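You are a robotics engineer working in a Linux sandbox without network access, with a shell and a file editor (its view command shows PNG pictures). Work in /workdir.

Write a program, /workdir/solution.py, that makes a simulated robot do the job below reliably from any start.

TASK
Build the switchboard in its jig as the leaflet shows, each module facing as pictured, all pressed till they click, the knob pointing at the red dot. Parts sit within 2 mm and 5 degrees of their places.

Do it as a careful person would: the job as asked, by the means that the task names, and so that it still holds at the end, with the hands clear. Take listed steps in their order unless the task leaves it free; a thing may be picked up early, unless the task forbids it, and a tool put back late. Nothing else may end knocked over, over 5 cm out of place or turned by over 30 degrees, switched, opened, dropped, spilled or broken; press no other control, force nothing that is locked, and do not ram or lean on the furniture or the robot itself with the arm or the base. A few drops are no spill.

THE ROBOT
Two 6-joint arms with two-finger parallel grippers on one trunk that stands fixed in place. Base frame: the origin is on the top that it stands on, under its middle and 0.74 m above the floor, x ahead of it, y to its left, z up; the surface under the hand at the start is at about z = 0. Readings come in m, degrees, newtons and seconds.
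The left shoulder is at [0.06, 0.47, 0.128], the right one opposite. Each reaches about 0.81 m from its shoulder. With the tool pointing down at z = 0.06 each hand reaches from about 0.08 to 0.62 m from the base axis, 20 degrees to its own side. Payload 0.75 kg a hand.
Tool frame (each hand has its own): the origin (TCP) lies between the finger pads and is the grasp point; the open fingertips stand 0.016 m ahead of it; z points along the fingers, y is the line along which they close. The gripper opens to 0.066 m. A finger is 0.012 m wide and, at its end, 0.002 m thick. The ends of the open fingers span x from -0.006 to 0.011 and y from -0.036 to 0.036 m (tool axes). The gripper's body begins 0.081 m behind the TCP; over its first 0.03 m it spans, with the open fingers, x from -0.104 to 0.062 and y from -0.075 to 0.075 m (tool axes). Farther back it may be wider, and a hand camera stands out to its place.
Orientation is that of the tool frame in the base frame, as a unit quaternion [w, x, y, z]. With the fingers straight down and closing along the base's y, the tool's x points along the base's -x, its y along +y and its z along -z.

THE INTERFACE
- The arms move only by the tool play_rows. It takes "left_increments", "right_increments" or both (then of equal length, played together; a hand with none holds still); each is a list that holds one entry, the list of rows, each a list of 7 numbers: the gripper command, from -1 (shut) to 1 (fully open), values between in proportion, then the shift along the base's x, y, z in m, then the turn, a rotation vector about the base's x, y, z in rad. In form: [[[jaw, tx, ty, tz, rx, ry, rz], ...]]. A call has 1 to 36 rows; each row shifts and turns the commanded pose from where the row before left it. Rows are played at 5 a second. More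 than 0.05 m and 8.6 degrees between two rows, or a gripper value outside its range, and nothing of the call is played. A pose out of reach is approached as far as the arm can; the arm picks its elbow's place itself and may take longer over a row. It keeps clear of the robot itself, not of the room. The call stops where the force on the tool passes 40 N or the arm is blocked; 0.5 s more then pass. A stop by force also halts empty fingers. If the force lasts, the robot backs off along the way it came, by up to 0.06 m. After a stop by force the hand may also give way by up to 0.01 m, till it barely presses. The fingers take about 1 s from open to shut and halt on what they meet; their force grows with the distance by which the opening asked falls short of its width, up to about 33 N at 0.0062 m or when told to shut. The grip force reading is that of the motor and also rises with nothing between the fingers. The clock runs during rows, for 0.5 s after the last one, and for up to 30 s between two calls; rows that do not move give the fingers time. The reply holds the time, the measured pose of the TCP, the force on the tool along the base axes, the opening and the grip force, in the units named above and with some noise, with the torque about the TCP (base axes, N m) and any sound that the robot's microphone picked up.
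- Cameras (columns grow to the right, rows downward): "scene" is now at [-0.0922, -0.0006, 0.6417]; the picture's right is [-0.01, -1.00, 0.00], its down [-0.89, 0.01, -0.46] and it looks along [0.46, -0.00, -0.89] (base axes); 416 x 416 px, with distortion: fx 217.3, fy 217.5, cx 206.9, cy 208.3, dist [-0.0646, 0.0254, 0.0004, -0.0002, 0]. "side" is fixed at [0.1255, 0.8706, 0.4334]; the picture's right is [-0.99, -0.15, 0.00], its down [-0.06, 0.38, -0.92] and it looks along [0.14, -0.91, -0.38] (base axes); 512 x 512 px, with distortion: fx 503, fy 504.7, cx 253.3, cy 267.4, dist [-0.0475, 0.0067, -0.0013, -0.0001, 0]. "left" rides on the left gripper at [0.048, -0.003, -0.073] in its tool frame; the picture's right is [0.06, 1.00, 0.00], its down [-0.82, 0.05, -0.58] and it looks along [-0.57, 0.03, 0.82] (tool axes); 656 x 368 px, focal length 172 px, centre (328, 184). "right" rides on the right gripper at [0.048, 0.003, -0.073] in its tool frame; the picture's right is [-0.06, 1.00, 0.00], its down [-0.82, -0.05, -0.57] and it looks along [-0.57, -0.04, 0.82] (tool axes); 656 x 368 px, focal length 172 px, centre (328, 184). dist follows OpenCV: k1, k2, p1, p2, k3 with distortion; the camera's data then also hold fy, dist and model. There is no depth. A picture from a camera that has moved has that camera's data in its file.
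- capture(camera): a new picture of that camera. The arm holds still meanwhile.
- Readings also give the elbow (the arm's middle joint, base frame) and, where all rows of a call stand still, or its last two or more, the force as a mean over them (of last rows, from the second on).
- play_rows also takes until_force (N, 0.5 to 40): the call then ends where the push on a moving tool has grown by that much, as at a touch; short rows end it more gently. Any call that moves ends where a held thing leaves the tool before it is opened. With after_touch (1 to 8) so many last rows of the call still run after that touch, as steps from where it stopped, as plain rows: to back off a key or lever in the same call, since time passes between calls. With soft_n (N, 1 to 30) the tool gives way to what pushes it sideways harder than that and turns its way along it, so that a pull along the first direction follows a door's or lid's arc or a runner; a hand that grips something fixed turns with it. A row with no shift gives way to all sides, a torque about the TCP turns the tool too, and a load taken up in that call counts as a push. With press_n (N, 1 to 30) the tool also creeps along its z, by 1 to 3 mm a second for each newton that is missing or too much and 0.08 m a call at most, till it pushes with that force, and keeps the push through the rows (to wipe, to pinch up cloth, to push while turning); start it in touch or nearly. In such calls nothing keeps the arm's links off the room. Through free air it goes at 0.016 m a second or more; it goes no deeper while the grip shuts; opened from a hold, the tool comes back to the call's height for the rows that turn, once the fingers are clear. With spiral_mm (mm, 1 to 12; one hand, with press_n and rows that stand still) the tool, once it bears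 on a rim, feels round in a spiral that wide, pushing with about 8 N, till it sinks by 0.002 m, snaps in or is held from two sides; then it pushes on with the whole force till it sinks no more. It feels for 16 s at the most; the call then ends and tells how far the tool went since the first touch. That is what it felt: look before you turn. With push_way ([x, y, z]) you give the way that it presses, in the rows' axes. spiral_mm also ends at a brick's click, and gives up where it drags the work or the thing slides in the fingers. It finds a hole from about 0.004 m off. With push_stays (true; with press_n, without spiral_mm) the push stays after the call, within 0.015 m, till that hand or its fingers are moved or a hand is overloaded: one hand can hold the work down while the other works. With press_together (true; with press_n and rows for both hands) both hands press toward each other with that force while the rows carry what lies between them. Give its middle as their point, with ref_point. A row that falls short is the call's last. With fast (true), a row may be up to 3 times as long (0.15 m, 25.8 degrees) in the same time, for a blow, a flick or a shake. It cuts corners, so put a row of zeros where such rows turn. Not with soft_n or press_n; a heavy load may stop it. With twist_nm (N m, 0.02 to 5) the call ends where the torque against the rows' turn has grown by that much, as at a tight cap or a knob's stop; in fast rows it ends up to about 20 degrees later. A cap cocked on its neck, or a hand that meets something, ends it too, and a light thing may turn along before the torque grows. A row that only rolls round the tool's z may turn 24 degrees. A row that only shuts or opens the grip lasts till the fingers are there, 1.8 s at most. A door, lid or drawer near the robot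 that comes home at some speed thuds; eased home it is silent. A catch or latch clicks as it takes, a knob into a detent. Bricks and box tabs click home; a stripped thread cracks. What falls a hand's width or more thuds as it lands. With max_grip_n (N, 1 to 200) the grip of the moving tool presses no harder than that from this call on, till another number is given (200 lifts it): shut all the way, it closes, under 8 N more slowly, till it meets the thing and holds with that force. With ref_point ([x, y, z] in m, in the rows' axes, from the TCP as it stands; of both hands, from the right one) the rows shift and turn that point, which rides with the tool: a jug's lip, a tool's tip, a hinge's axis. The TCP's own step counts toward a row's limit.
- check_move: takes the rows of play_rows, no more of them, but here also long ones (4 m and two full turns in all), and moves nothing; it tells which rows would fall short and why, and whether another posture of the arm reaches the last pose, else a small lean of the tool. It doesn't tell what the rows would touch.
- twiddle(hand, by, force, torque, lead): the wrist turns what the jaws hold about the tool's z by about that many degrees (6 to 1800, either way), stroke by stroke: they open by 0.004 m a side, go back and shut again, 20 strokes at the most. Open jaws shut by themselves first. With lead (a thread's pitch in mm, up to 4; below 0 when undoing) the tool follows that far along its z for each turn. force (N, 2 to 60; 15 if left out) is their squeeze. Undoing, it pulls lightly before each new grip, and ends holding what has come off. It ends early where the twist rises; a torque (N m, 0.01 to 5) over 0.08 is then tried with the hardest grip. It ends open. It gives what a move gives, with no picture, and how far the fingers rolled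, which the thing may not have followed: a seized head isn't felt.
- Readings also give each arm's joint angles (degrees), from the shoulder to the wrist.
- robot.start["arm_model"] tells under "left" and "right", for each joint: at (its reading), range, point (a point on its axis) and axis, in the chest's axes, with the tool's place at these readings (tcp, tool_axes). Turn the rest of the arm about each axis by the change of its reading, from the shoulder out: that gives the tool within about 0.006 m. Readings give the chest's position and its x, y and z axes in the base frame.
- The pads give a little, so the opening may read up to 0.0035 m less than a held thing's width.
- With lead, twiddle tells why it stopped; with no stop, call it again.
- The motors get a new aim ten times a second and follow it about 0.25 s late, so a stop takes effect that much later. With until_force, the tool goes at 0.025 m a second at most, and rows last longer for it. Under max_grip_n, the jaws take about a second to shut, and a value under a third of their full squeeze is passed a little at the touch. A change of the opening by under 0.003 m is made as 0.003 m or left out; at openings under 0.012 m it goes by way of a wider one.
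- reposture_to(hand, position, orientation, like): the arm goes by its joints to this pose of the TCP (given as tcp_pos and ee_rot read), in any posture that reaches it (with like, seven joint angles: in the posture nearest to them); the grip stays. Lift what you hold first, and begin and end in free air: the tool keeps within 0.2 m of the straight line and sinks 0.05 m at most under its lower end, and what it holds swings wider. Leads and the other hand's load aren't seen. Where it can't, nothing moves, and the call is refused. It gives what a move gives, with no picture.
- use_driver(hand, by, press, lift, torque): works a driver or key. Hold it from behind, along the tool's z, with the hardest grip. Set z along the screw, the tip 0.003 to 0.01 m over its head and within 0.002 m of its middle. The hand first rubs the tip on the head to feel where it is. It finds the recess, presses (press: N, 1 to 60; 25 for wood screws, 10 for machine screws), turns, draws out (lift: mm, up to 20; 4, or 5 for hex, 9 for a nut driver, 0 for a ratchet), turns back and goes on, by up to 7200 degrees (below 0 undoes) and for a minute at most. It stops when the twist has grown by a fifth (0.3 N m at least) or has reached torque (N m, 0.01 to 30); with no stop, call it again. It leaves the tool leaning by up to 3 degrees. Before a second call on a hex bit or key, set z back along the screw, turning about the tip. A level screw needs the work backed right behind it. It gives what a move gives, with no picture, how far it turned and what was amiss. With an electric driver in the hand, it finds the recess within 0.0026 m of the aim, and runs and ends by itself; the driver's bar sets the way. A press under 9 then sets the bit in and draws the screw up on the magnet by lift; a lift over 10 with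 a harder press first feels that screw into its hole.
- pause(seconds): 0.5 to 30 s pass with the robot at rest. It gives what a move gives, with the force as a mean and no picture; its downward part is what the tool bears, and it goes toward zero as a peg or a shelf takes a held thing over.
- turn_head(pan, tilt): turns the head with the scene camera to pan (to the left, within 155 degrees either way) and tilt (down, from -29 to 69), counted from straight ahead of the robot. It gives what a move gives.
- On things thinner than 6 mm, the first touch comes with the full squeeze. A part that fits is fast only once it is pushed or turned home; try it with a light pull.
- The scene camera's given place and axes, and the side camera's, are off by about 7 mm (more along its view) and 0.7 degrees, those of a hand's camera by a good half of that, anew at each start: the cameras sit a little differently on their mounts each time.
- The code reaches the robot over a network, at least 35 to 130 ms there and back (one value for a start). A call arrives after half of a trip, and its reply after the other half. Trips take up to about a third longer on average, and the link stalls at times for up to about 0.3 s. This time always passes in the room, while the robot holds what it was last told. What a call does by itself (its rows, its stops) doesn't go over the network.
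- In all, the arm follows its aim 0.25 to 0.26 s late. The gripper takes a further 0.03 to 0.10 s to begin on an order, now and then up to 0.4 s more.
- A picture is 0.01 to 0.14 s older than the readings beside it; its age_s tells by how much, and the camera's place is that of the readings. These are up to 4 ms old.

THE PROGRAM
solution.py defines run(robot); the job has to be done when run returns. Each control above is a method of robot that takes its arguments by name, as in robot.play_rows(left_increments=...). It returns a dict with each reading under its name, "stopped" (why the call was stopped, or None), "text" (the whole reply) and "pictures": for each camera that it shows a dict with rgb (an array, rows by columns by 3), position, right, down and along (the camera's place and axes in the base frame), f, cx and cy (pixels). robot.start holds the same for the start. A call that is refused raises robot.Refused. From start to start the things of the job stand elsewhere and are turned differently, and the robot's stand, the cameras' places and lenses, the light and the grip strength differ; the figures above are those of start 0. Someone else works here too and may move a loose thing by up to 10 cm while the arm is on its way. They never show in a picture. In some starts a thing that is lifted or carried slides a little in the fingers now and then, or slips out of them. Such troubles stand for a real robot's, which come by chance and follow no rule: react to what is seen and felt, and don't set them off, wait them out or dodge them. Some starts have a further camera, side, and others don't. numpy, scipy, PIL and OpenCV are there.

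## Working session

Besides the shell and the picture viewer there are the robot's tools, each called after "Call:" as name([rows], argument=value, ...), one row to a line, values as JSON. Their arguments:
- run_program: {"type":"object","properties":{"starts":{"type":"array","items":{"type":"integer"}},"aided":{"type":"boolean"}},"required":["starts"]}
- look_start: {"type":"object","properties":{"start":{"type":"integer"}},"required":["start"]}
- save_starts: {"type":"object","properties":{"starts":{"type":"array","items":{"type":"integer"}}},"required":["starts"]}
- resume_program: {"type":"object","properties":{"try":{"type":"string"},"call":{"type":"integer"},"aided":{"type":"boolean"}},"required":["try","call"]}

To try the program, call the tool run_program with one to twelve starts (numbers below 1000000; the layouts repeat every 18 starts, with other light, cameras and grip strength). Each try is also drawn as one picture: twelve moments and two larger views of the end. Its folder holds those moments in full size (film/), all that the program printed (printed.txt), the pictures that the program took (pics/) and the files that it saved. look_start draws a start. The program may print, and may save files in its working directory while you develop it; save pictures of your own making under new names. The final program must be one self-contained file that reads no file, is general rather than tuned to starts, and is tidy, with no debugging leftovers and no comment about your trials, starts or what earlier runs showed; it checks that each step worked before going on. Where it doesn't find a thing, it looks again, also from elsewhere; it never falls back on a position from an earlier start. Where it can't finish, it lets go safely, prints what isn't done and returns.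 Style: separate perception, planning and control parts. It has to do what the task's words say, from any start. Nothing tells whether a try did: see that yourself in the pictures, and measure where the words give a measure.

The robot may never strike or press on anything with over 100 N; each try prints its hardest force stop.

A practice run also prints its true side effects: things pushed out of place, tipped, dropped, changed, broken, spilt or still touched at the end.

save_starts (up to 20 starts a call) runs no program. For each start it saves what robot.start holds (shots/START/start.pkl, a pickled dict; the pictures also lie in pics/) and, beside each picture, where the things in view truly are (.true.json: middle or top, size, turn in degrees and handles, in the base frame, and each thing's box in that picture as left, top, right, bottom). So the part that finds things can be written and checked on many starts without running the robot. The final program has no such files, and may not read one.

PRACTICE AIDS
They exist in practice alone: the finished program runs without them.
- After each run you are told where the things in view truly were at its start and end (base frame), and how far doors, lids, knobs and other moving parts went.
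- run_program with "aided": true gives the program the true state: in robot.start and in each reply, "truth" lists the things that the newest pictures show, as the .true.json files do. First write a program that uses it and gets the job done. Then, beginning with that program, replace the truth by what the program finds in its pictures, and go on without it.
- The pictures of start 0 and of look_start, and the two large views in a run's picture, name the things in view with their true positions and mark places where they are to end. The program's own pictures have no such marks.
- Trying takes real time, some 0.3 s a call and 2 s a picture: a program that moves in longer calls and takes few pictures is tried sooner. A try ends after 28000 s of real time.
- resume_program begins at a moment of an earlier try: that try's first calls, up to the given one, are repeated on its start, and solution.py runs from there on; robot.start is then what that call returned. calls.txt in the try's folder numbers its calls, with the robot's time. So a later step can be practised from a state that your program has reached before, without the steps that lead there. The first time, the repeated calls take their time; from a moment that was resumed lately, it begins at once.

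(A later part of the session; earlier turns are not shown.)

```bash
cd /workdir; cat src/i_job.py
```

```text
# ======================================================================================
# Control: taking the hands about the bench
# ======================================================================================

class Driver:
    """Moves one arm at a time along clear routes, the other one parked."""

    def __init__(self, bench):
        self.bench = bench

    def travel(self, arm, goal, opening=None):
        for other in self.bench.arms:
            if other is not arm:
                self.park(other)
        self._drive(arm, goal, arm.jaw if opening is None else opening)

    def park(self, arm):
        if not arm.parked:
            self._drive(arm, pose(arm.chain.shoulder * (1, 1, 0) + (0.25, 0, 0.26), DOWN), arm.jaw)
            arm.parked = True

    def back_off(self, arm, way, distance):
        arm.go(shifted(arm.tool, way * distance), stride=12 * MM)

    def _drive(self, arm, goal, opening):
        load = part_balls(arm.part.shape, inverse(arm.grasp.tool)) if arm.part else None
        path = self.bench.room(arm, arm.part).route(goal, max(opening, arm.opening), load)
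        if path is None:
            raise Mishap("no clear way")
        arm.jaw, arm.parked = opening, False
        arm.follow_joints(path, rest=1)


# ======================================================================================
# Control: looking for things
# ======================================================================================

HEAD_POSES = ((0, 62), (-25, 55), (25, 55), (0, 48), (0, 69))
TIME_ALLOWED = 2400.0


class Scout:
    """Takes pictures and keeps the bench's knowledge up to date with them."""

    def __init__(self, robot, bench, driver):
        self.robot, self.bench, self.driver = robot, bench, driver
        self.examined = []

    def find_jig(self):
        for head in HEAD_POSES:
            view = self._scene(*head)
            jig = find_large(view, "jig", (0.28, 0, 0), 0.35)
            leaflet = find_leaflet(view, jig.frame) if jig else None
            if leaflet is not None:
                self.bench.set_jig(jig, leaflet)
                self.bench.places = self._take_in(view).table_places(0.03)
                return
        raise Unfinished("the jig and its leaflet were not found")

    def calibrate(self, arm):
        """Learns how the arm and its camera differ from their readings, by views of the jig."""
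        jig, best_mount = self.bench.jig, 0.0
        for tool in calibration_poses(self.bench.room(arm), jig.frame):
            self.driver.travel(arm, tool, FULL_OPENING)
            picture = arm.capture()
            if not arm.model.sightings and best_mount < 0.9:
                mount, agreement = find_mount(picture, arm.stated_mount, arm.opening)
                if agreement > best_mount:
                    arm.mount, best_mount = mount, agreement
                if best_mount < 0.7:
                    continue
            view = arm.view(picture)
            fit = find_jig_closely(view, jig.frame, rough=len(arm.model.sightings) < 2)
            if fit.agreement > 0.7:
                doubt = np.linalg.inv(fit.information + np.linalg.inv(spread(0.05, 20 * DEG))) + spread(0.6 * MM, 0.25 * DEG)
                arm.model.learn(arm.joints, inverse(arm.tool) @ fit.frame, jig.frame, doubt)

    def take_stock(self):
        """Looks closely at the specks, as long as they may be parts that are missing."""
        while self._inspect_next(self.bench.missing(), 0.2):
            pass

    def find(self, kind):
        """A loose part of a kind: the nearest known one, or else one that further looks turn up."""
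        searches, self.examined = self._searches(), []
        while max(arm.clock for arm in self.bench.arms) < TIME_ALLOWED:
            parts = [part for part in self.bench.loose if part.kind == kind]
            if parts:
                return min(parts, key=lambda part: length(part.middle - self.bench.jig.middle))
            if not self._inspect_next({kind}, 0.1) and not next(searches, False):
                raise Unfinished(f"the {kind} was not found")
        raise Unfinished("the job has taken too long")

    def track(self, arm, part, reach):
        """Looks at a part before the hand. Tells whether it is much as it was thought to be."""
        doubt = spread(4 * MM + reach / 2, 1.5 * DEG, 6 * DEG, 5 * MM)
        seen = refit(arm.look(), Part(part.kind, settled(part.frame)), doubt, reach, self.bench.solids(part))
        if seen is None:
            self.bench.forget(part)
            raise Mishap(f"the {part.kind} is not where it was")
        change = difference(seen.frame, part.frame)
        as_thought = seen.kind == part.kind and length(change[:3]) < 15 * MM and length(change[3:]) < 12 * DEG
        part.kind, part.frame = seen.kind, seen.frame
        return as_thought

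    def check_hold(self, arm, view, others):
        """Measures how the part sits in the fingers."""
        part = arm.part
        part.frame = arm.tool @ inverse(arm.grasp.tool)
        seen = refit_held(view, part, arm.tool, others) if arm.has_hold else None
        if seen is None:
            arm.grasp = Grasp(arm.grasp.tool, arm.grasp.width, arm.grasp.opening, ())
            raise Mishap(f"the {part.kind} is not in the fingers as it should be")
        part.frame = seen.frame
        arm.grasp = grasp_as_held(part.kind, inverse(part.frame) @ arm.tool)

    def sight(self, arm, part, board):
        """Looks at a part at the board, held or not. Gives the board's pose as this picture has it."""
        view, shape = arm.look(), self.bench.board_shape
        if arm.part:
            self.check_hold(arm, view, [(shape, board)])
        fit = fit_edges(view, shape, board, spread(4 * MM, 1 * DEG), [part.solid], (9, 6, 4, 2))
        if fit.agreement < 0.5:
            raise Mishap("the board is not seen clearly")
        if not arm.part:
            guess = Part(part.kind, fit.frame @ inverse(board) @ part.frame)
            seen = refit(view, guess, spread(1 * MM, 1.5 * DEG, height=4 * MM), 7 * MM, [(shape, fit.frame)])
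            if seen is None:
                self.bench.forget(part)
                raise Mishap(f"the {part.kind} is not seen on the board")
            part.kind, part.frame = seen.kind, seen.frame
        return fit.frame

    def _scene(self, pan, tilt):
        for arm in self.bench.arms:
            self.driver.park(arm)
        self.robot.turn_head(pan=pan, tilt=tilt)
        return View(self.robot.capture(camera="scene")["pictures"]["scene"])

    def _take_in(self, view):
        """Notes the large parts and the specks in a view of the whole table."""
        for kind in sorted(self.bench.missing() & {"grid", "plate"}):
            part = find_large(view, kind, (0.25, 0, 0), 0.55)
            self.bench.loose += [part] if part else []
        top = TopView(view, self.bench.cover())
        self.bench.specks, self.examined = [speck for speck in self.bench.specks if speck.score > 1], []
        self._note_specks(top)
        return top

    def _note_specks(self, top):
        """Adds the specks that are neither known parts, nor examined, nor noted more clearly already."""
        settled_places = self.examined + [part.middle for part in self.bench.loose if part.shape.radius < 0.05]
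        for kinds, specks in ((MODULE_KINDS, top.light_specks()), (("knob",), top.dark_specks())):
            for score, place in specks:
                twins = [speck for speck in self.bench.specks if speck.kinds == kinds and length(speck.middle - place) < 0.035]
                if all(length((other - place)[:2]) > 0.028 for other in settled_places) and all(
                        twin.score < score for twin in twins):
                    self.bench.specks = [speck for speck in self.bench.specks if speck not in twins]
                    self.bench.specks.append(Speck(place, kinds, min(score, 1.0)))

    def _searches(self):
        """Ever wider ways of turning up specks."""
        for head in HEAD_POSES[:3]:
            self._take_in(self._scene(*head))
            yield True
        for part in [part for part in self.bench.loose if part.kind in MODULE_KINDS]:
            self.bench.forget(part)
        yield True
        spots = []
        for place in sorted(self.bench.places, key=lambda place: length(place - self.bench.jig.middle)):
            spots += [place] if all(length(place - spot) > 0.14 for spot in spots) else []
        for spot in spots:
            self.bench.specks.append(Speck(spot, tuple(self.bench.missing()), 0.15))
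            yield True

    def _inspect_next(self, kinds, least_score):
        """Looks at the likeliest speck that may be of these kinds. Tells whether there was one."""
        specks = [speck for speck in self.bench.specks if kinds & set(speck.kinds) and speck.score > least_score]
        if not specks:
            return False
        active = [arm.tool[:3, 3] for arm in self.bench.arms if not arm.parked] or [self.bench.jig.middle]
        speck = max(specks, key=lambda speck: min(speck.score, 0.4) + (speck.score > 1) - 0.3 * length(speck.middle - active[0]))
        look = look_pose([self.bench.room(arm) for arm in self.bench.arms], speck.middle)
        try:
            if look is not None:
                self.driver.travel(*look, FULL_OPENING)
        finally:
            self.bench.specks.remove(speck)
            self.examined.append(speck.middle)
        if look is not None:
            self._examine(look[0].look(), speck)
        return True

    def _examine(self, view, speck):
        """Recognises what lies at and round a speck in a hand camera's view."""
        for kind in sorted(self.bench.missing() & set(speck.kinds) & {"grid", "plate"}):
            part = recognise(view, [kind], speck.middle, 0.13, self.bench.solids())
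            self.bench.loose += [part] if part else []
        low, high = speck.middle[:2] - 0.2, speck.middle[:2] + 0.2
        top = TopView(view, self.bench.cover(), low, high)
        for kinds, found in ((MODULE_KINDS, top.light_specks()), (("knob",), top.dark_specks())):
            for _, place in sorted(found, key=lambda each: -each[0]):
                taken = any(part.hull.distance(place + 0.01 * Z) < 5 * MM for part in self.bench.loose)
                if length(place - speck.middle) < 0.06 and not taken and self.bench.missing() & set(kinds):
                    part = recognise(view, kinds, place, 0.02, self.bench.solids())
                    if part:
                        self.bench.loose.append(part)
                        self.bench.specks = [other for other in self.bench.specks if other.score > 1
                                             or length((other.middle - part.middle)[:2]) > 0.03]
        self._note_specks(TopView(view, self.bench.cover(), low, high))


# ======================================================================================
# Control: handling the parts
# ======================================================================================

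HARDEST_PUSH, FARTHEST_PUSH = 33.0, 32 * MM
AIM_OFFSETS = np.array([(0, 0, 0), (0, 0, -1.5), (1.3, 0, -1), (-1.3, 0, -1), (0, 0, 1)]) * MM
PRESS_OPENINGS = {"grid": 56 * MM, "plate": 64 * MM, "knob": 14 * MM, **dict.fromkeys(MODULE_KINDS, 39 * MM)}


class Fitter:
    """Picks parts up, puts them down, and seats them."""

    def __init__(self, bench, driver, scout):
        self.bench, self.driver, self.scout = bench, driver, scout

    def pick(self, arm, part, grasp):
        """Takes the part, unless it turns out to lie otherwise than the grasp was planned for."""
        self.driver.travel(arm, part.frame @ grasp.tool @ pose(-STANDOFF * Z), grasp.opening)
        if not self.scout.track(arm, part, 21 * MM):
            return
        arm.go(part.frame @ grasp.tool @ pose(-22 * MM * Z), stride=12 * MM, rest=1)
        if not self.scout.track(arm, part, 7 * MM):
            self.driver.back_off(arm, -arm.tool[:3, 2], STANDOFF / 2)
            return
        arm.go(part.frame @ grasp.tool, stride=4 * MM, rest=1)
        arm.set_jaw(0)
        if abs(arm.opening - grasp.width) > 5 * MM:
            arm.set_jaw(grasp.opening)
            raise Mishap(f"the fingers missed the {part.kind}")
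        arm.part, arm.grasp = part, grasp.as_taken(inverse(part.frame) @ arm.tool)
        arm.go(self.bench.room(arm).raised(arm.tool, LIFT), stride=10 * MM, rest=1)
        self.scout.check_hold(arm, arm.look(), self.bench.solids(part))

    def put_down(self, arm, frame):
        """Lowers the held part at a resting pose until the table bears it, and lets go."""
        part = arm.part
        self.driver.travel(arm, self.bench.room(arm).raised(frame @ arm.grasp.tool, LIFT))
        if not arm.has_hold:
            raise Mishap(f"the {part.kind} has left the fingers")
        arm.go(shifted(frame @ arm.grasp.tool, 10 * MM * Z), stride=7 * MM)
        start = arm.tool
        for drop in np.arange(3, 28, 3) * MM:
            arm.follow([shifted(start, (1.5 * MM - drop) * Z), shifted(start, -drop * Z)], free=False)
            if arm.tool[2, 3] - (start[2, 3] - drop) > 2.2 * MM:
                break
        part.frame = settled(arm.tool @ inverse(arm.grasp.tool))
        self._let_go(arm, arm.grasp.opening)
        self.driver.back_off(arm, -arm.tool[:3, 2], STANDOFF)

    def seat(self, arm, seat):
        """Leads the held part into its seat, presses it home and makes sure of it."""
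        part, board = arm.part, self.bench.jig.frame
        in_board, clicks = inverse(board) @ seat, arm.clicks
        above = self.bench.room(arm).raised(seat @ arm.grasp.tool, CARRYING_HEIGHT - seat[2, 3])
        self.driver.travel(arm, above)
        board = self._enter(arm, in_board, board)
        if part.kind != "plate":
            self._push(arm, board @ in_board @ arm.grasp.tool, 3 * MM if part.kind == "grid" else FARTHEST_PUSH)
        part.frame = board @ in_board
        self._let_go(arm, arm.opening + (4 if part.kind == "plate" else 10) * MM)
        self.driver.back_off(arm, Z, LIFT)
        for _ in range(3):
            if arm.clicks > clicks:
                break
            board = self.scout.sight(arm, part, board)
            offset = difference(inverse(board @ in_board) @ part.frame, np.eye(4))
            if length(offset[:2]) > 4 * MM or length(offset[3:]) > 10 * DEG or offset[2] > ENTRIES[part.kind].rim * MM:
                raise Mishap(f"the {part.kind} is not in its seat")
            if part.kind == "grid" and offset[2] < 2 * MM:
                break
            board = self._press(arm, part, in_board, board)
        else:
            if arm.clicks == clicks:
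                raise Mishap(f"the {part.kind} does not click home")
        self.bench.add_fitted(part, seat)

    def _enter(self, arm, in_board, board):
        """Tries until the held part is well into its seat. Gives the board's pose as last seen."""
        part, kind = arm.part, arm.part.kind
        board = self._sight_held(arm, board)
        _, way = ENTRIES[kind].best_way(self.bench.room(arm, part, at_board=True), board @ in_board, arm.grasp)
        for offset in AIM_OFFSETS:
            aimed = in_board @ shifted(way, offset)
            for _ in range(3):
                arm.go(board @ aimed[0] @ arm.grasp.tool, stride=8 * MM)
                arm.go(board @ aimed[1] @ arm.grasp.tool, stride=4 * MM, rest=1)
                board = self._sight_held(arm, board)
                if length(difference(board @ aimed[1], part.frame)[:3]) < 4 * MM:
                    break
            for stage in aimed[2:Entry.FREE_KEYS]:
                arm.go(board @ stage @ arm.grasp.tool, stride=2.5 * MM)
            arm.follow(board @ aimed[Entry.FREE_KEYS:] @ arm.grasp.tool, rest=1, free=False)
            board = self._sight_held(arm, board)
            reached = difference(inverse(board @ in_board) @ part.frame, way[-1])
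            if reached[2] < 4 * MM and length(reached[:2]) < 3.5 * MM:
                return board
            arm.go(shifted(arm.tool, (way[1] - way[-1])[2, 3] * Z), stride=4 * MM)
        raise Mishap(f"the {kind} does not enter its seat")

    def _sight_held(self, arm, board):
        """Looks at the held part and the board, and makes sure that the hold will still do."""
        kind, before = arm.part.kind, arm.grasp.tool
        board = self.scout.sight(arm, arm.part, board)
        if not arm.grasp.seat_turns or length(difference(arm.grasp.tool, before)[3:]) > 30 * DEG:
            raise Mishap(f"the {kind} is not held fit for seating")
        return board

    @staticmethod
    def _push(arm, home, farthest):
        """Pushes the tool down to its home pose and aims on beyond it, until a click or the force limit."""
        clicks = arm.clicks
        if arm.tool[2, 3] > home[2, 3] + 3 * MM:
            arm.go(shifted(home, 2 * MM * Z), stride=2.5 * MM, free=False)
        for beyond in np.arange(0, farthest, 2 * MM):
            if arm.clicks > clicks or arm.force[2] > HARDEST_PUSH:
                break
            arm.follow([shifted(home, (1 * MM - beyond) * Z), shifted(home, -beyond * Z)], free=False)

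    def _press(self, arm, part, in_board, board):
        """Presses a part that lies in its seat home with both fingertips."""
        top = pose((0, 0, (MODULE_HEIGHT * MM if part.kind in MODULE_KINDS else 2 * part.shape.half[2])))
        rotation = (inverse(board @ in_board) @ arm.tool)[:3, :3]
        tips = min((pose(rotation=spin(2, flip) @ DOWN) for flip in (0, np.pi)), key=lambda tip: -tip[0, 0] * rotation[0, 0])
        home = in_board @ top @ tips @ inverse(PINCH)
        arm.jaw = PRESS_OPENINGS[part.kind]
        arm.go(shifted(board @ home, 25 * MM * Z), stride=10 * MM, rest=3)
        board = self.scout.sight(arm, part, board)
        arm.go(shifted(board @ home, 10 * MM * Z), stride=5 * MM)
        self._push(arm, board @ home, FARTHEST_PUSH)
        self.driver.back_off(arm, Z, LIFT)
        return board

    @staticmethod
    def _let_go(arm, opening):
        arm.follow([arm.tool], free=False)
        arm.part, arm.grasp = None, None
        arm.set_jaw(opening)


# ======================================================================================
# The job
# ======================================================================================

MOST_MOVES, MOST_MISHAPS = 12, 8


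class Job:
    def __init__(self, robot):
        self.bench = Bench([Arm(robot, side) for side in ("left", "right")])
        self.driver = Driver(self.bench)
        self.scout = Scout(robot, self.bench, self.driver)
        self.fitter = Fitter(self.bench, self.driver, self.scout)

    def build(self):
        self._persist(self.scout.find_jig)
        for arm in self.bench.arms:
            self._persist(self.scout.calibrate, arm)
        self._persist(self.scout.take_stock)
        for kind, x, z in STEPS:
            self._persist(self._fit, kind, self.bench.jig.frame @ pose((x * MM, 0, z * MM)))

    def stand_back(self):
        """Puts down what is still held and takes both hands clear."""
        for arm in self.bench.arms:
            with suppress(Unfinished):
                self._persist(lambda: arm.part and self._set_aside(arm), tries=3)
            with suppress(Unfinished):
                self._persist(self.driver.park, arm, tries=3)

    def _persist(self, action, *arguments, tries=MOST_MISHAPS):
        """Carries an action out, beginning it again after each mishap."""
        for _ in range(tries):
            try:
                return action(*arguments)
            except Mishap as mishap:
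                print("Mishap:", mishap)
                with suppress(Mishap):
                    self._recover()
        raise Unfinished("too many mishaps")

    def _fit(self, kind, seat):
        """Makes moves until one more part is fitted."""
        count = len(self.bench.fitted)
        for _ in range(MOST_MOVES):
            self._move(kind, seat)
            if len(self.bench.fitted) > count:
                return
        raise Mishap(f"the {kind} is not getting to its seat")

    def _move(self, kind, seat):
        """Picks a part up, or takes the held one to its seat or to a place on the way there."""
        for arm in self.bench.arms:
            if arm.part:
                target = MovePlanner(self.bench, arm.part, seat).destination(arm, arm.grasp) if arm.part.kind == kind else None
                if target is None:
                    return self._set_aside(arm)
                if np.allclose(target[:3, 3], seat[:3, 3]):
                    return self.fitter.seat(arm, target)
                return self.fitter.put_down(arm, target)
        part = self.scout.find(kind)
        choice = MovePlanner(self.bench, part, seat).first_grasp()
        if choice is None:
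            self.bench.forget(part)
            raise Mishap(f"the {kind} cannot be taken as it lies")
        self.fitter.pick(choice[0], part, choice[1])

    def _set_aside(self, arm):
        target = MovePlanner(self.bench, arm.part, arm.tool).resting_pose(arm, arm.grasp)
        if target is None:
            raise Unfinished(f"there is no place for the {arm.part.kind}")
        self.fitter.put_down(arm, target)

    def _recover(self):
        """Notes a part that has left the fingers, and gets the working hand up and clear."""
        for arm in self.bench.arms:
            if arm.part and not arm.has_hold:
                arm.part.frame = arm.tool @ inverse(arm.grasp.tool)
                self.bench.forget(arm.part)
                arm.part, arm.grasp = None, None
            if not arm.parked and arm.tool[2, 3] < 0.11:
                arm.go(self.bench.room(arm).raised(arm.tool, min(0.12 - arm.tool[2, 3], 0.07)), stride=10 * MM)


def run(robot):
    job = Job(robot)
    try:
        job.build()
    except Unfinished as reason:
        print("Not done:", ", ".join(step[0] for step in STEPS[len(job.bench.fitted):]), f"({reason})")
    job.stand_back()
```

```bash
cd /workdir; cat src/a_head.py src/b_shape.py src/c_parts.py
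```

```text
"""Builds the switchboard in its jig with two soft arms and their hand cameras."""
from contextlib import suppress
from copy import copy
from functools import cache, cached_property
from itertools import product

import cv2
import numpy as np
from scipy.spatial.transform import Rotation

MM = 1e-3
DEG = np.pi / 180
X, Y, Z = np.eye(3)


# ======================================================================================
# Geometry: poses are 4 x 4 matrices, lengths metres, angles radians
# ======================================================================================

def turn(vector):
    """The rotation matrix of a rotation vector."""
    return Rotation.from_rotvec(vector).as_matrix()


def turn_vector(matrix):
    """The rotation vector of a rotation matrix."""
    return Rotation.from_matrix(matrix).as_rotvec()


def pose(position=(0, 0, 0), rotation=np.eye(3)):
    """A pose, or an array of poses from arrays of positions and rotations."""
    position = np.asarray(position, float)
    result = np.zeros(np.broadcast_shapes(position.shape[:-1], rotation.shape[:-2]) + (4, 4))
    result[..., :3, :3], result[..., :3, 3], result[..., 3, 3] = rotation, position, 1
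    return result


def flat_pose(x, y, z, yaw):
    return pose((x, y, z), turn(Z * yaw))


def inverse(frame):
    return pose(-frame[:3, :3].T @ frame[:3, 3], frame[:3, :3].T)


def carry(frame, points):
    return np.asarray(points) @ frame[:3, :3].T + frame[:3, 3]


def difference(target, source):
    """The shift and turn, along the base axes, that take source to target."""
    rotation = target[..., :3, :3] @ np.swapaxes(source[..., :3, :3], -1, -2)
    return np.concatenate([target[..., :3, 3] - source[..., :3, 3], turn_vector(rotation)], axis=-1)


def moved(frame, step):
    """The frame after a shift and a turn about its own origin, both along the base axes."""
    return pose(frame[..., :3, 3] + step[..., :3], turn(step[..., 3:]) @ frame[..., :3, :3])


def shifted(frame, shift):
    return pose(frame[..., :3, 3] + shift, frame[..., :3, :3])


def straight_path(start, end, stride, swing=6 * DEG):
    """Poses from just after start to end, at most a stride and a swing apart."""
    step = difference(end, start)
    count = int(np.ceil(max(length(step[:3]) / stride, length(step[3:]) / swing, 1)))
    return moved(start, np.outer(np.arange(1, count + 1) / count, step))


def yaw_of(frame):
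    """The heading of a thing, taken from its y axis, which is level in every resting pose."""
    return np.arctan2(-frame[0, 1], frame[1, 1])


def wrap(angle, period=2 * np.pi):
    return (angle + period / 2) % period - period / 2


def unit(vectors):
    vectors = np.asarray(vectors, float)
    return vectors / np.maximum(np.linalg.norm(vectors, axis=-1, keepdims=True), 1e-12)


def length(vector):
    return float(np.linalg.norm(vector))
# ======================================================================================
# Shapes: things are sets of painted convex prisms
# ======================================================================================

# A paint's colour; its tint (see View.tints) facing up and in shade; how far these tints stray.
PAINTS = {
    "table": ((58, 100, 80), (0.04, 0.01, -0.05), (0.04, 0.01, -0.05), (0.14, 0.06, 0.30)),
    "white": ((185, 190, 186), (0.40, 0.13, 1.00), (0.35, 0.10, 0.50), (0.10, 0.06, 0.30)),
    "dark": ((40, 42, 48), (0.34, 0.18, -0.50), (0.22, 0.08, -1.20), (0.13, 0.08, 0.30)),
    "red": ((135, 35, 35), (1.60, 0.10, -0.10), (1.50, 0.03, -0.70), (0.35, 0.15, 0.45)),
    "grey": ((108, 116, 126), (0.36, 0.20, 0.30), (0.10, 0.11, -0.80), (0.08, 0.05, 0.30)),
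    "cream": ((200, 192, 150), (0.48, -0.06, 0.70), (0.32, -0.20, -0.40), (0.08, 0.06, 0.25)),
    "wood": ((140, 108, 62), (0.64, -0.24, 0.15), (0.73, -0.55, -0.50), (0.10, 0.14, 0.30)),
    "blue": ((42, 68, 120), (0.18, 0.47, 0.05), (0.30, 0.35, -0.80), (0.14, 0.10, 0.30)),
    "finger": ((12, 13, 13), (0.30, 0.10, -1.30), (0.30, 0.10, -1.30), (0.20, 0.10, 0.40)),
}
PAINT_INDEX = {name: index for index, name in enumerate(PAINTS)}
PAINT_COLOURS, LIT_TINTS, SHADED_TINTS, TINT_SPREADS = (np.array(column) for column in zip(*PAINTS.values()))
TABLE, TABLE_HUE = PAINT_INDEX["table"], np.array([-0.48, -0.17])
MOST_COLOUR_CAST = np.array([0.16, 0.08, 0.6])


class Prism:
    """A convex solid between two outlines (anticlockwise, in mm) at heights zs, with round edges."""

    def __init__(self, lower, upper, zs, paint, fillet=0.0, frame=np.eye(4)):
        count = len(lower)
        rings = [np.c_[outline, np.full(count, z)] for outline, z in zip((lower, upper), zs)]
        self.corners = carry(frame, np.vstack(rings) * MM)
        self.paint = PAINT_INDEX[paint]
        self.fillet = fillet * MM
        sides = [(i, (i + 1) % count) for i in range(count)]
        self.faces = [[i, j, j + count, i + count] for i, j in sides]
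        self.faces += [list(range(count))[::-1], list(range(count, 2 * count))]
        first = self.corners[[face[:3] for face in self.faces]]
        self.normals = unit(np.cross(first[:, 1] - first[:, 0], first[:, 2] - first[:, 1]))
        self.offsets = np.sum(self.normals * first[:, 0], axis=1)
        self.edges = []
        for i, j in sides:
            self.edges += [(i, j, i, count), (i + count, j + count, i, count + 1), (j, j + count, i, j)]

    def placed(self, frame):
        other = copy(self)
        other.corners, other.normals = carry(frame, self.corners), self.normals @ frame[:3, :3].T
        other.offsets = self.offsets + other.normals @ frame[:3, 3]
        return other

    def distance(self, points):
        """About how far outside an array of points lies; negative inside."""
        beyond = points @ self.normals.T - self.offsets
        return np.linalg.norm(np.maximum(beyond, 0), axis=-1) + np.minimum(beyond.max(axis=-1), 0)

    def hides(self, eye, points, margin):
        """Which points the prism, grown by a margin, covers as seen from the eye."""
        slope = (points - eye) @ self.normals.T
        reach = (self.offsets + margin - self.normals @ eye) / np.where(slope == 0, 1e-12, slope)
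        return np.where(slope < 0, reach, 0).max(axis=-1) < np.where(slope < 0, np.inf, reach).min(axis=-1)


def rectangle(xs, ys):
    (x0, x1), (y0, y1) = sorted(xs), sorted(ys)
    return [(x0, y0), (x1, y0), (x1, y1), (x0, y1)]


def box(xs, ys, zs, paint, fillet=0.0, frame=np.eye(4)):
    return Prism(rectangle(xs, ys), rectangle(xs, ys), zs, paint, fillet, frame)


def disc(centre, diameter, zs, paint, sides=10, fillet=0.0):
    angles = np.arange(sides) * 2 * np.pi / sides
    radius = diameter / 2 / np.cos(np.pi / sides)
    outline = np.c_[np.cos(angles), np.sin(angles)] * radius + centre
    return Prism(outline, outline, zs, paint, fillet)


def span(size):
    return -size / 2, size / 2


def beam(start, end, width):
    """A square bar of a width in mm between two points."""
    along = unit(np.subtract(end, start))
    across = unit(np.cross(along, X if abs(along[0]) < 0.9 else Y))
    frame = pose(start, np.c_[across, np.cross(along, across), along])
    return box(span(width), span(width), (0, length(np.subtract(end, start)) / MM), "dark", frame=frame)


class Shape:
    """Prisms joined into one rigid thing, with points sampled along all their edges."""

    def __init__(self, prisms, spacing=2.0):
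        self.prisms = prisms
        self.normals = np.vstack([prism.normals for prism in prisms])
        self.offsets = np.concatenate([prism.offsets for prism in prisms])
        self.first_face = np.cumsum([0] + [len(prism.normals) for prism in prisms])[:-1]
        self.face_paint = np.concatenate([np.full(len(p.normals), p.paint) for p in prisms])
        self.corners = np.vstack([prism.corners for prism in prisms])
        self.centre, self.half = (self.corners.min(0) + self.corners.max(0)) / 2, np.ptp(self.corners, axis=0) / 2
        self.radius = np.linalg.norm(self.corners - self.centre, axis=1).max()
        self.hull = box(*np.c_[self.corners.min(0), self.corners.max(0)] / MM, "dark")
        samples = []
        for prism in prisms:
            for i, j, left, right in prism.edges:
                edge = prism.corners[j] - prism.corners[i]
                if length(edge) < 0.4 * MM:
                    continue
                count = max(1, round(length(edge) / (spacing * MM)))
                for share in (np.arange(count) + 0.5) / count:
                    samples.append(np.r_[prism.corners[i] + share * edge, unit(edge),
                                         prism.normals[left], prism.normals[right], prism.fillet])
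        self.points, self.tangents, self.left, self.right, self.fillets = np.split(
            np.array(samples), [3, 6, 9, 12], axis=1)

    def keep_edges(self, wanted):
        self.points, self.tangents, self.left, self.right, self.fillets = (
            column[wanted] for column in (self.points, self.tangents, self.left, self.right, self.fillets))

    def cast(self, origin, rays):
        """For unit rays from one origin: the distance to the shape (inf: a miss), the face hit."""
        distance, face = np.full(len(rays), np.inf), np.zeros(len(rays), int)
        towards = self.centre - origin
        near = np.flatnonzero(towards @ towards - (rays @ towards) ** 2 < self.radius ** 2)
        if len(near) == 0:
            return distance, face
        slope = rays[near] @ self.normals.T
        slope[np.abs(slope) < 1e-12] = 1e-12
        reach = (self.offsets - self.normals @ origin) / slope
        entering = np.where(slope < 0, reach, -np.inf)
        enter = np.maximum.reduceat(entering, self.first_face, axis=1)
        leave = np.minimum.reduceat(np.where(slope > 0, reach, np.inf), self.first_face, axis=1)
        distance[near] = np.where((enter < leave) & (enter > 0), enter, np.inf).min(axis=1)
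        face[near] = np.argmax(entering == distance[near, None], axis=1)
        return distance, face

    def edge_points(self, eye):
        """Where the edge samples appear from the eye, allowing for the rounding; which face it."""
        sight = eye - self.points
        left_seen = np.sum(self.left * sight, axis=1) > 0
        right_seen = np.sum(self.right * sight, axis=1) > 0
        outward = unit(self.left + self.right)
        grazing = unit(np.cross(self.tangents, sight))
        grazing *= np.sign(np.sum(grazing * outward, axis=1, keepdims=True))
        bulge = np.where((left_seen & right_seen)[:, None], outward, grazing)
        inset = outward / np.sum(outward * self.left, axis=1, keepdims=True)
        return self.points + self.fillets * (bulge - inset), left_seen | right_seen
# ======================================================================================
# The parts, in mm, each standing on z = 0 and facing +y as in the leaflet
# ======================================================================================

PITCH, SLOT_DEPTH, DIVIDER = 23.0, 42.1, 2.8
GRID_SIZE, PLATE_SIZE, PLATE_WINDOW = (208.0, 73.5, 10.0), (218.0, 86.0, 9.0), (185.0, 46.7)
JIG_SIZE, RAIL_TOP, STOP_TOP = (269.0, 115.2, 10.5), 30.0, 36.8
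MODULE_HEIGHT, MODULE_LENGTH, NARROW, WIDE = 30.0, 45.0, 22.2, 45.2
BODY_HEIGHT, BODY_LENGTH, CAP_OVERHANG = 18.0, 41.0, 1.3
KNOB_WIDTH, KNOB_HEIGHT, SHAFT_TOP = 25.0, 13.5, 38.0
LEAFLET_SIZE, LEAFLET_LEAN = (420.0, 300.0), pose(rotation=turn(X * -28 * DEG))
FINGER_TIP, FINGER_MIDDLE, FOOT_SHADOW = 16.0, 3.4, 0.6
FULL_OPENING = 66 * MM
PINCH = pose((FINGER_MIDDLE * MM, 0, FINGER_TIP * MM))


def frame_prisms(size, window, paint):
    zs = (FOOT_SHADOW, size[2])
    return ([box(span(size[0]), (s * window[1] / 2, s * size[1] / 2), zs, paint) for s in (1, -1)]
            + [box((s * window[0] / 2, s * size[0] / 2), span(window[1]), zs, paint) for s in (1, -1)])


def grid_prisms():
    dividers = [box(np.add(span(DIVIDER), k * PITCH), span(SLOT_DEPTH), (FOOT_SHADOW, GRID_SIZE[2]), "grey")
                for k in (-3, -2, -1, 0, 2)]
    return frame_prisms(GRID_SIZE, (8 * PITCH - DIVIDER, SLOT_DEPTH), "grey") + dividers


def jig_prisms():
    prisms = [box(span(JIG_SIZE[0]), span(JIG_SIZE[1]), (2.5, JIG_SIZE[2]), "wood", 1.2)]
    for s in (1, -1):
        prisms.append(box(span(230), (s * 23.5, s * 48.0), (JIG_SIZE[2], RAIL_TOP + 0.7), "wood", 1.2))
        for t in (1, -1):
            prisms.append(box((t * 104.6, t * 115.7), (s * 24, s * 47.7), (RAIL_TOP + 0.7, STOP_TOP), "blue", 2))
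            prisms.append(box((t * 85.1, t * 104.6), (s * 37.3, s * 47.7), (RAIL_TOP + 0.7, STOP_TOP), "blue", 2))
    return prisms


def module_prisms(width):
    return [box(span(width), span(MODULE_LENGTH), (BODY_HEIGHT, MODULE_HEIGHT), "white", 0.3),
            box(span(width - 2 * CAP_OVERHANG), span(BODY_LENGTH), (0, BODY_HEIGHT), "dark", 0.9)]


def printed_dot(centre, diameter, paint):
    return disc(centre, diameter, (MODULE_HEIGHT, MODULE_HEIGHT + 0.1), paint)


def make_shapes():
    paddle = pose((0, 0, 32.4 * MM), turn(X * 4.1 * DEG))
    scale = [printed_dot((-17.5 * np.sin(k * np.pi / 3), 17.5 * np.cos(k * np.pi / 3)), 1.2 + 0.5 * k, "dark")
             for k in range(2, 6)]
    return {
        "jig": Shape(jig_prisms(), 3.0),
        "grid": Shape(grid_prisms(), 3.0),
        "plate": Shape(frame_prisms(PLATE_SIZE, PLATE_WINDOW, "cream"), 3.0),
        "pilot": Shape(module_prisms(NARROW) + [box(span(12.8), span(29.2), (30, 32.0), "red")], 1.5),
        "rocker": Shape(module_prisms(NARROW) + [
            box(span(17.1), span(38.2), (-4, 0), "white", 0.3, paddle),
            box(span(10.2), (11.4, 16.9), (0, 0.1), "red", 0, paddle)], 1.5),
        "regulator": Shape(module_prisms(WIDE) + scale + [
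            disc((0, 0), 5.6, (MODULE_HEIGHT, SHAFT_TOP), "dark", 12),
            printed_dot((0, 17.5), 4.5, "red")], 1.5),
        "outlet": Shape(module_prisms(WIDE) + [
            printed_dot((0, 12), 8, "dark"),
            printed_dot((9.6, -9.2), 5.6, "dark"), printed_dot((-9.6, -9.2), 5.6, "dark")], 1.5),
        "knob": Shape([disc((0, 0), KNOB_WIDTH, (0, KNOB_HEIGHT), "dark", 32, 0.8),
                       box(span(2.6), (1.0, 11.6), (KNOB_HEIGHT, KNOB_HEIGHT + 0.4), "white")], 1.0),
    }


def finger_prisms(opening):
    """The wedges of both fingers in the tool frame."""
    half = opening / 2 / MM
    return [Prism(rectangle((-16.6, 16.0), (s * (half + 4.2), s * (half + 21.2))),
                  rectangle((-1.5, 8.3), (s * half, s * (half + 1.7))), (-25, FINGER_TIP), "finger")
            for s in (1, -1)]


def knuckle_prisms(opening):
    """The thick roots of the fingers, which fill much of a hand camera's picture."""
    half = opening / 2 / MM
    return [Prism(rectangle((-30, 25), (s * (half + 6), s * (half + 70))),
                  rectangle((-16.6, 19), (s * (half + 3), s * (half + 70))), (-66, -22), "finger")
            for s in (1, -1)]


SHAPES = make_shapes()
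NARROW_KINDS, WIDE_KINDS = ("rocker", "pilot"), ("outlet", "regulator")
MODULE_KINDS = NARROW_KINDS + WIDE_KINDS
RESTS = {"upright": np.eye(3), "left side": turn(Y * 85 * DEG), "right side": turn(Y * -85 * DEG),
         "near end": turn(X * 85 * DEG), "far end": turn(X * -85 * DEG), "face down": turn(Y * np.pi)}


def resting(kind, rest, places, yaws):
    """The poses of a part that rests with its middle over the given places (x, y, z of its support)."""
    shape, rotation = SHAPES[kind], RESTS[rest]
    lift = np.r_[-(rotation @ shape.centre)[:2], -(shape.corners @ rotation[2]).min()]
    return pose(places, turn(np.multiply.outer(yaws, Z))) @ pose(lift, rotation)


def rest_of(frame):
    """The name of the resting pose that is nearest to a pose."""
    return max(RESTS, key=lambda rest: RESTS[rest][2] @ frame[2, :3])


def lookalikes(kind):
    """The kinds, each with a turn about z, that share their outline with a kind."""
    if kind in WIDE_KINDS:
        return [(other, quarter * np.pi / 2) for other in WIDE_KINDS for quarter in range(4)]
    if kind in NARROW_KINDS:
        return [("pilot", 0), ("rocker", 0), ("rocker", np.pi)]
    return [(kind, 0), (kind, np.pi)] if kind == "grid" else [(kind, 0)]
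```

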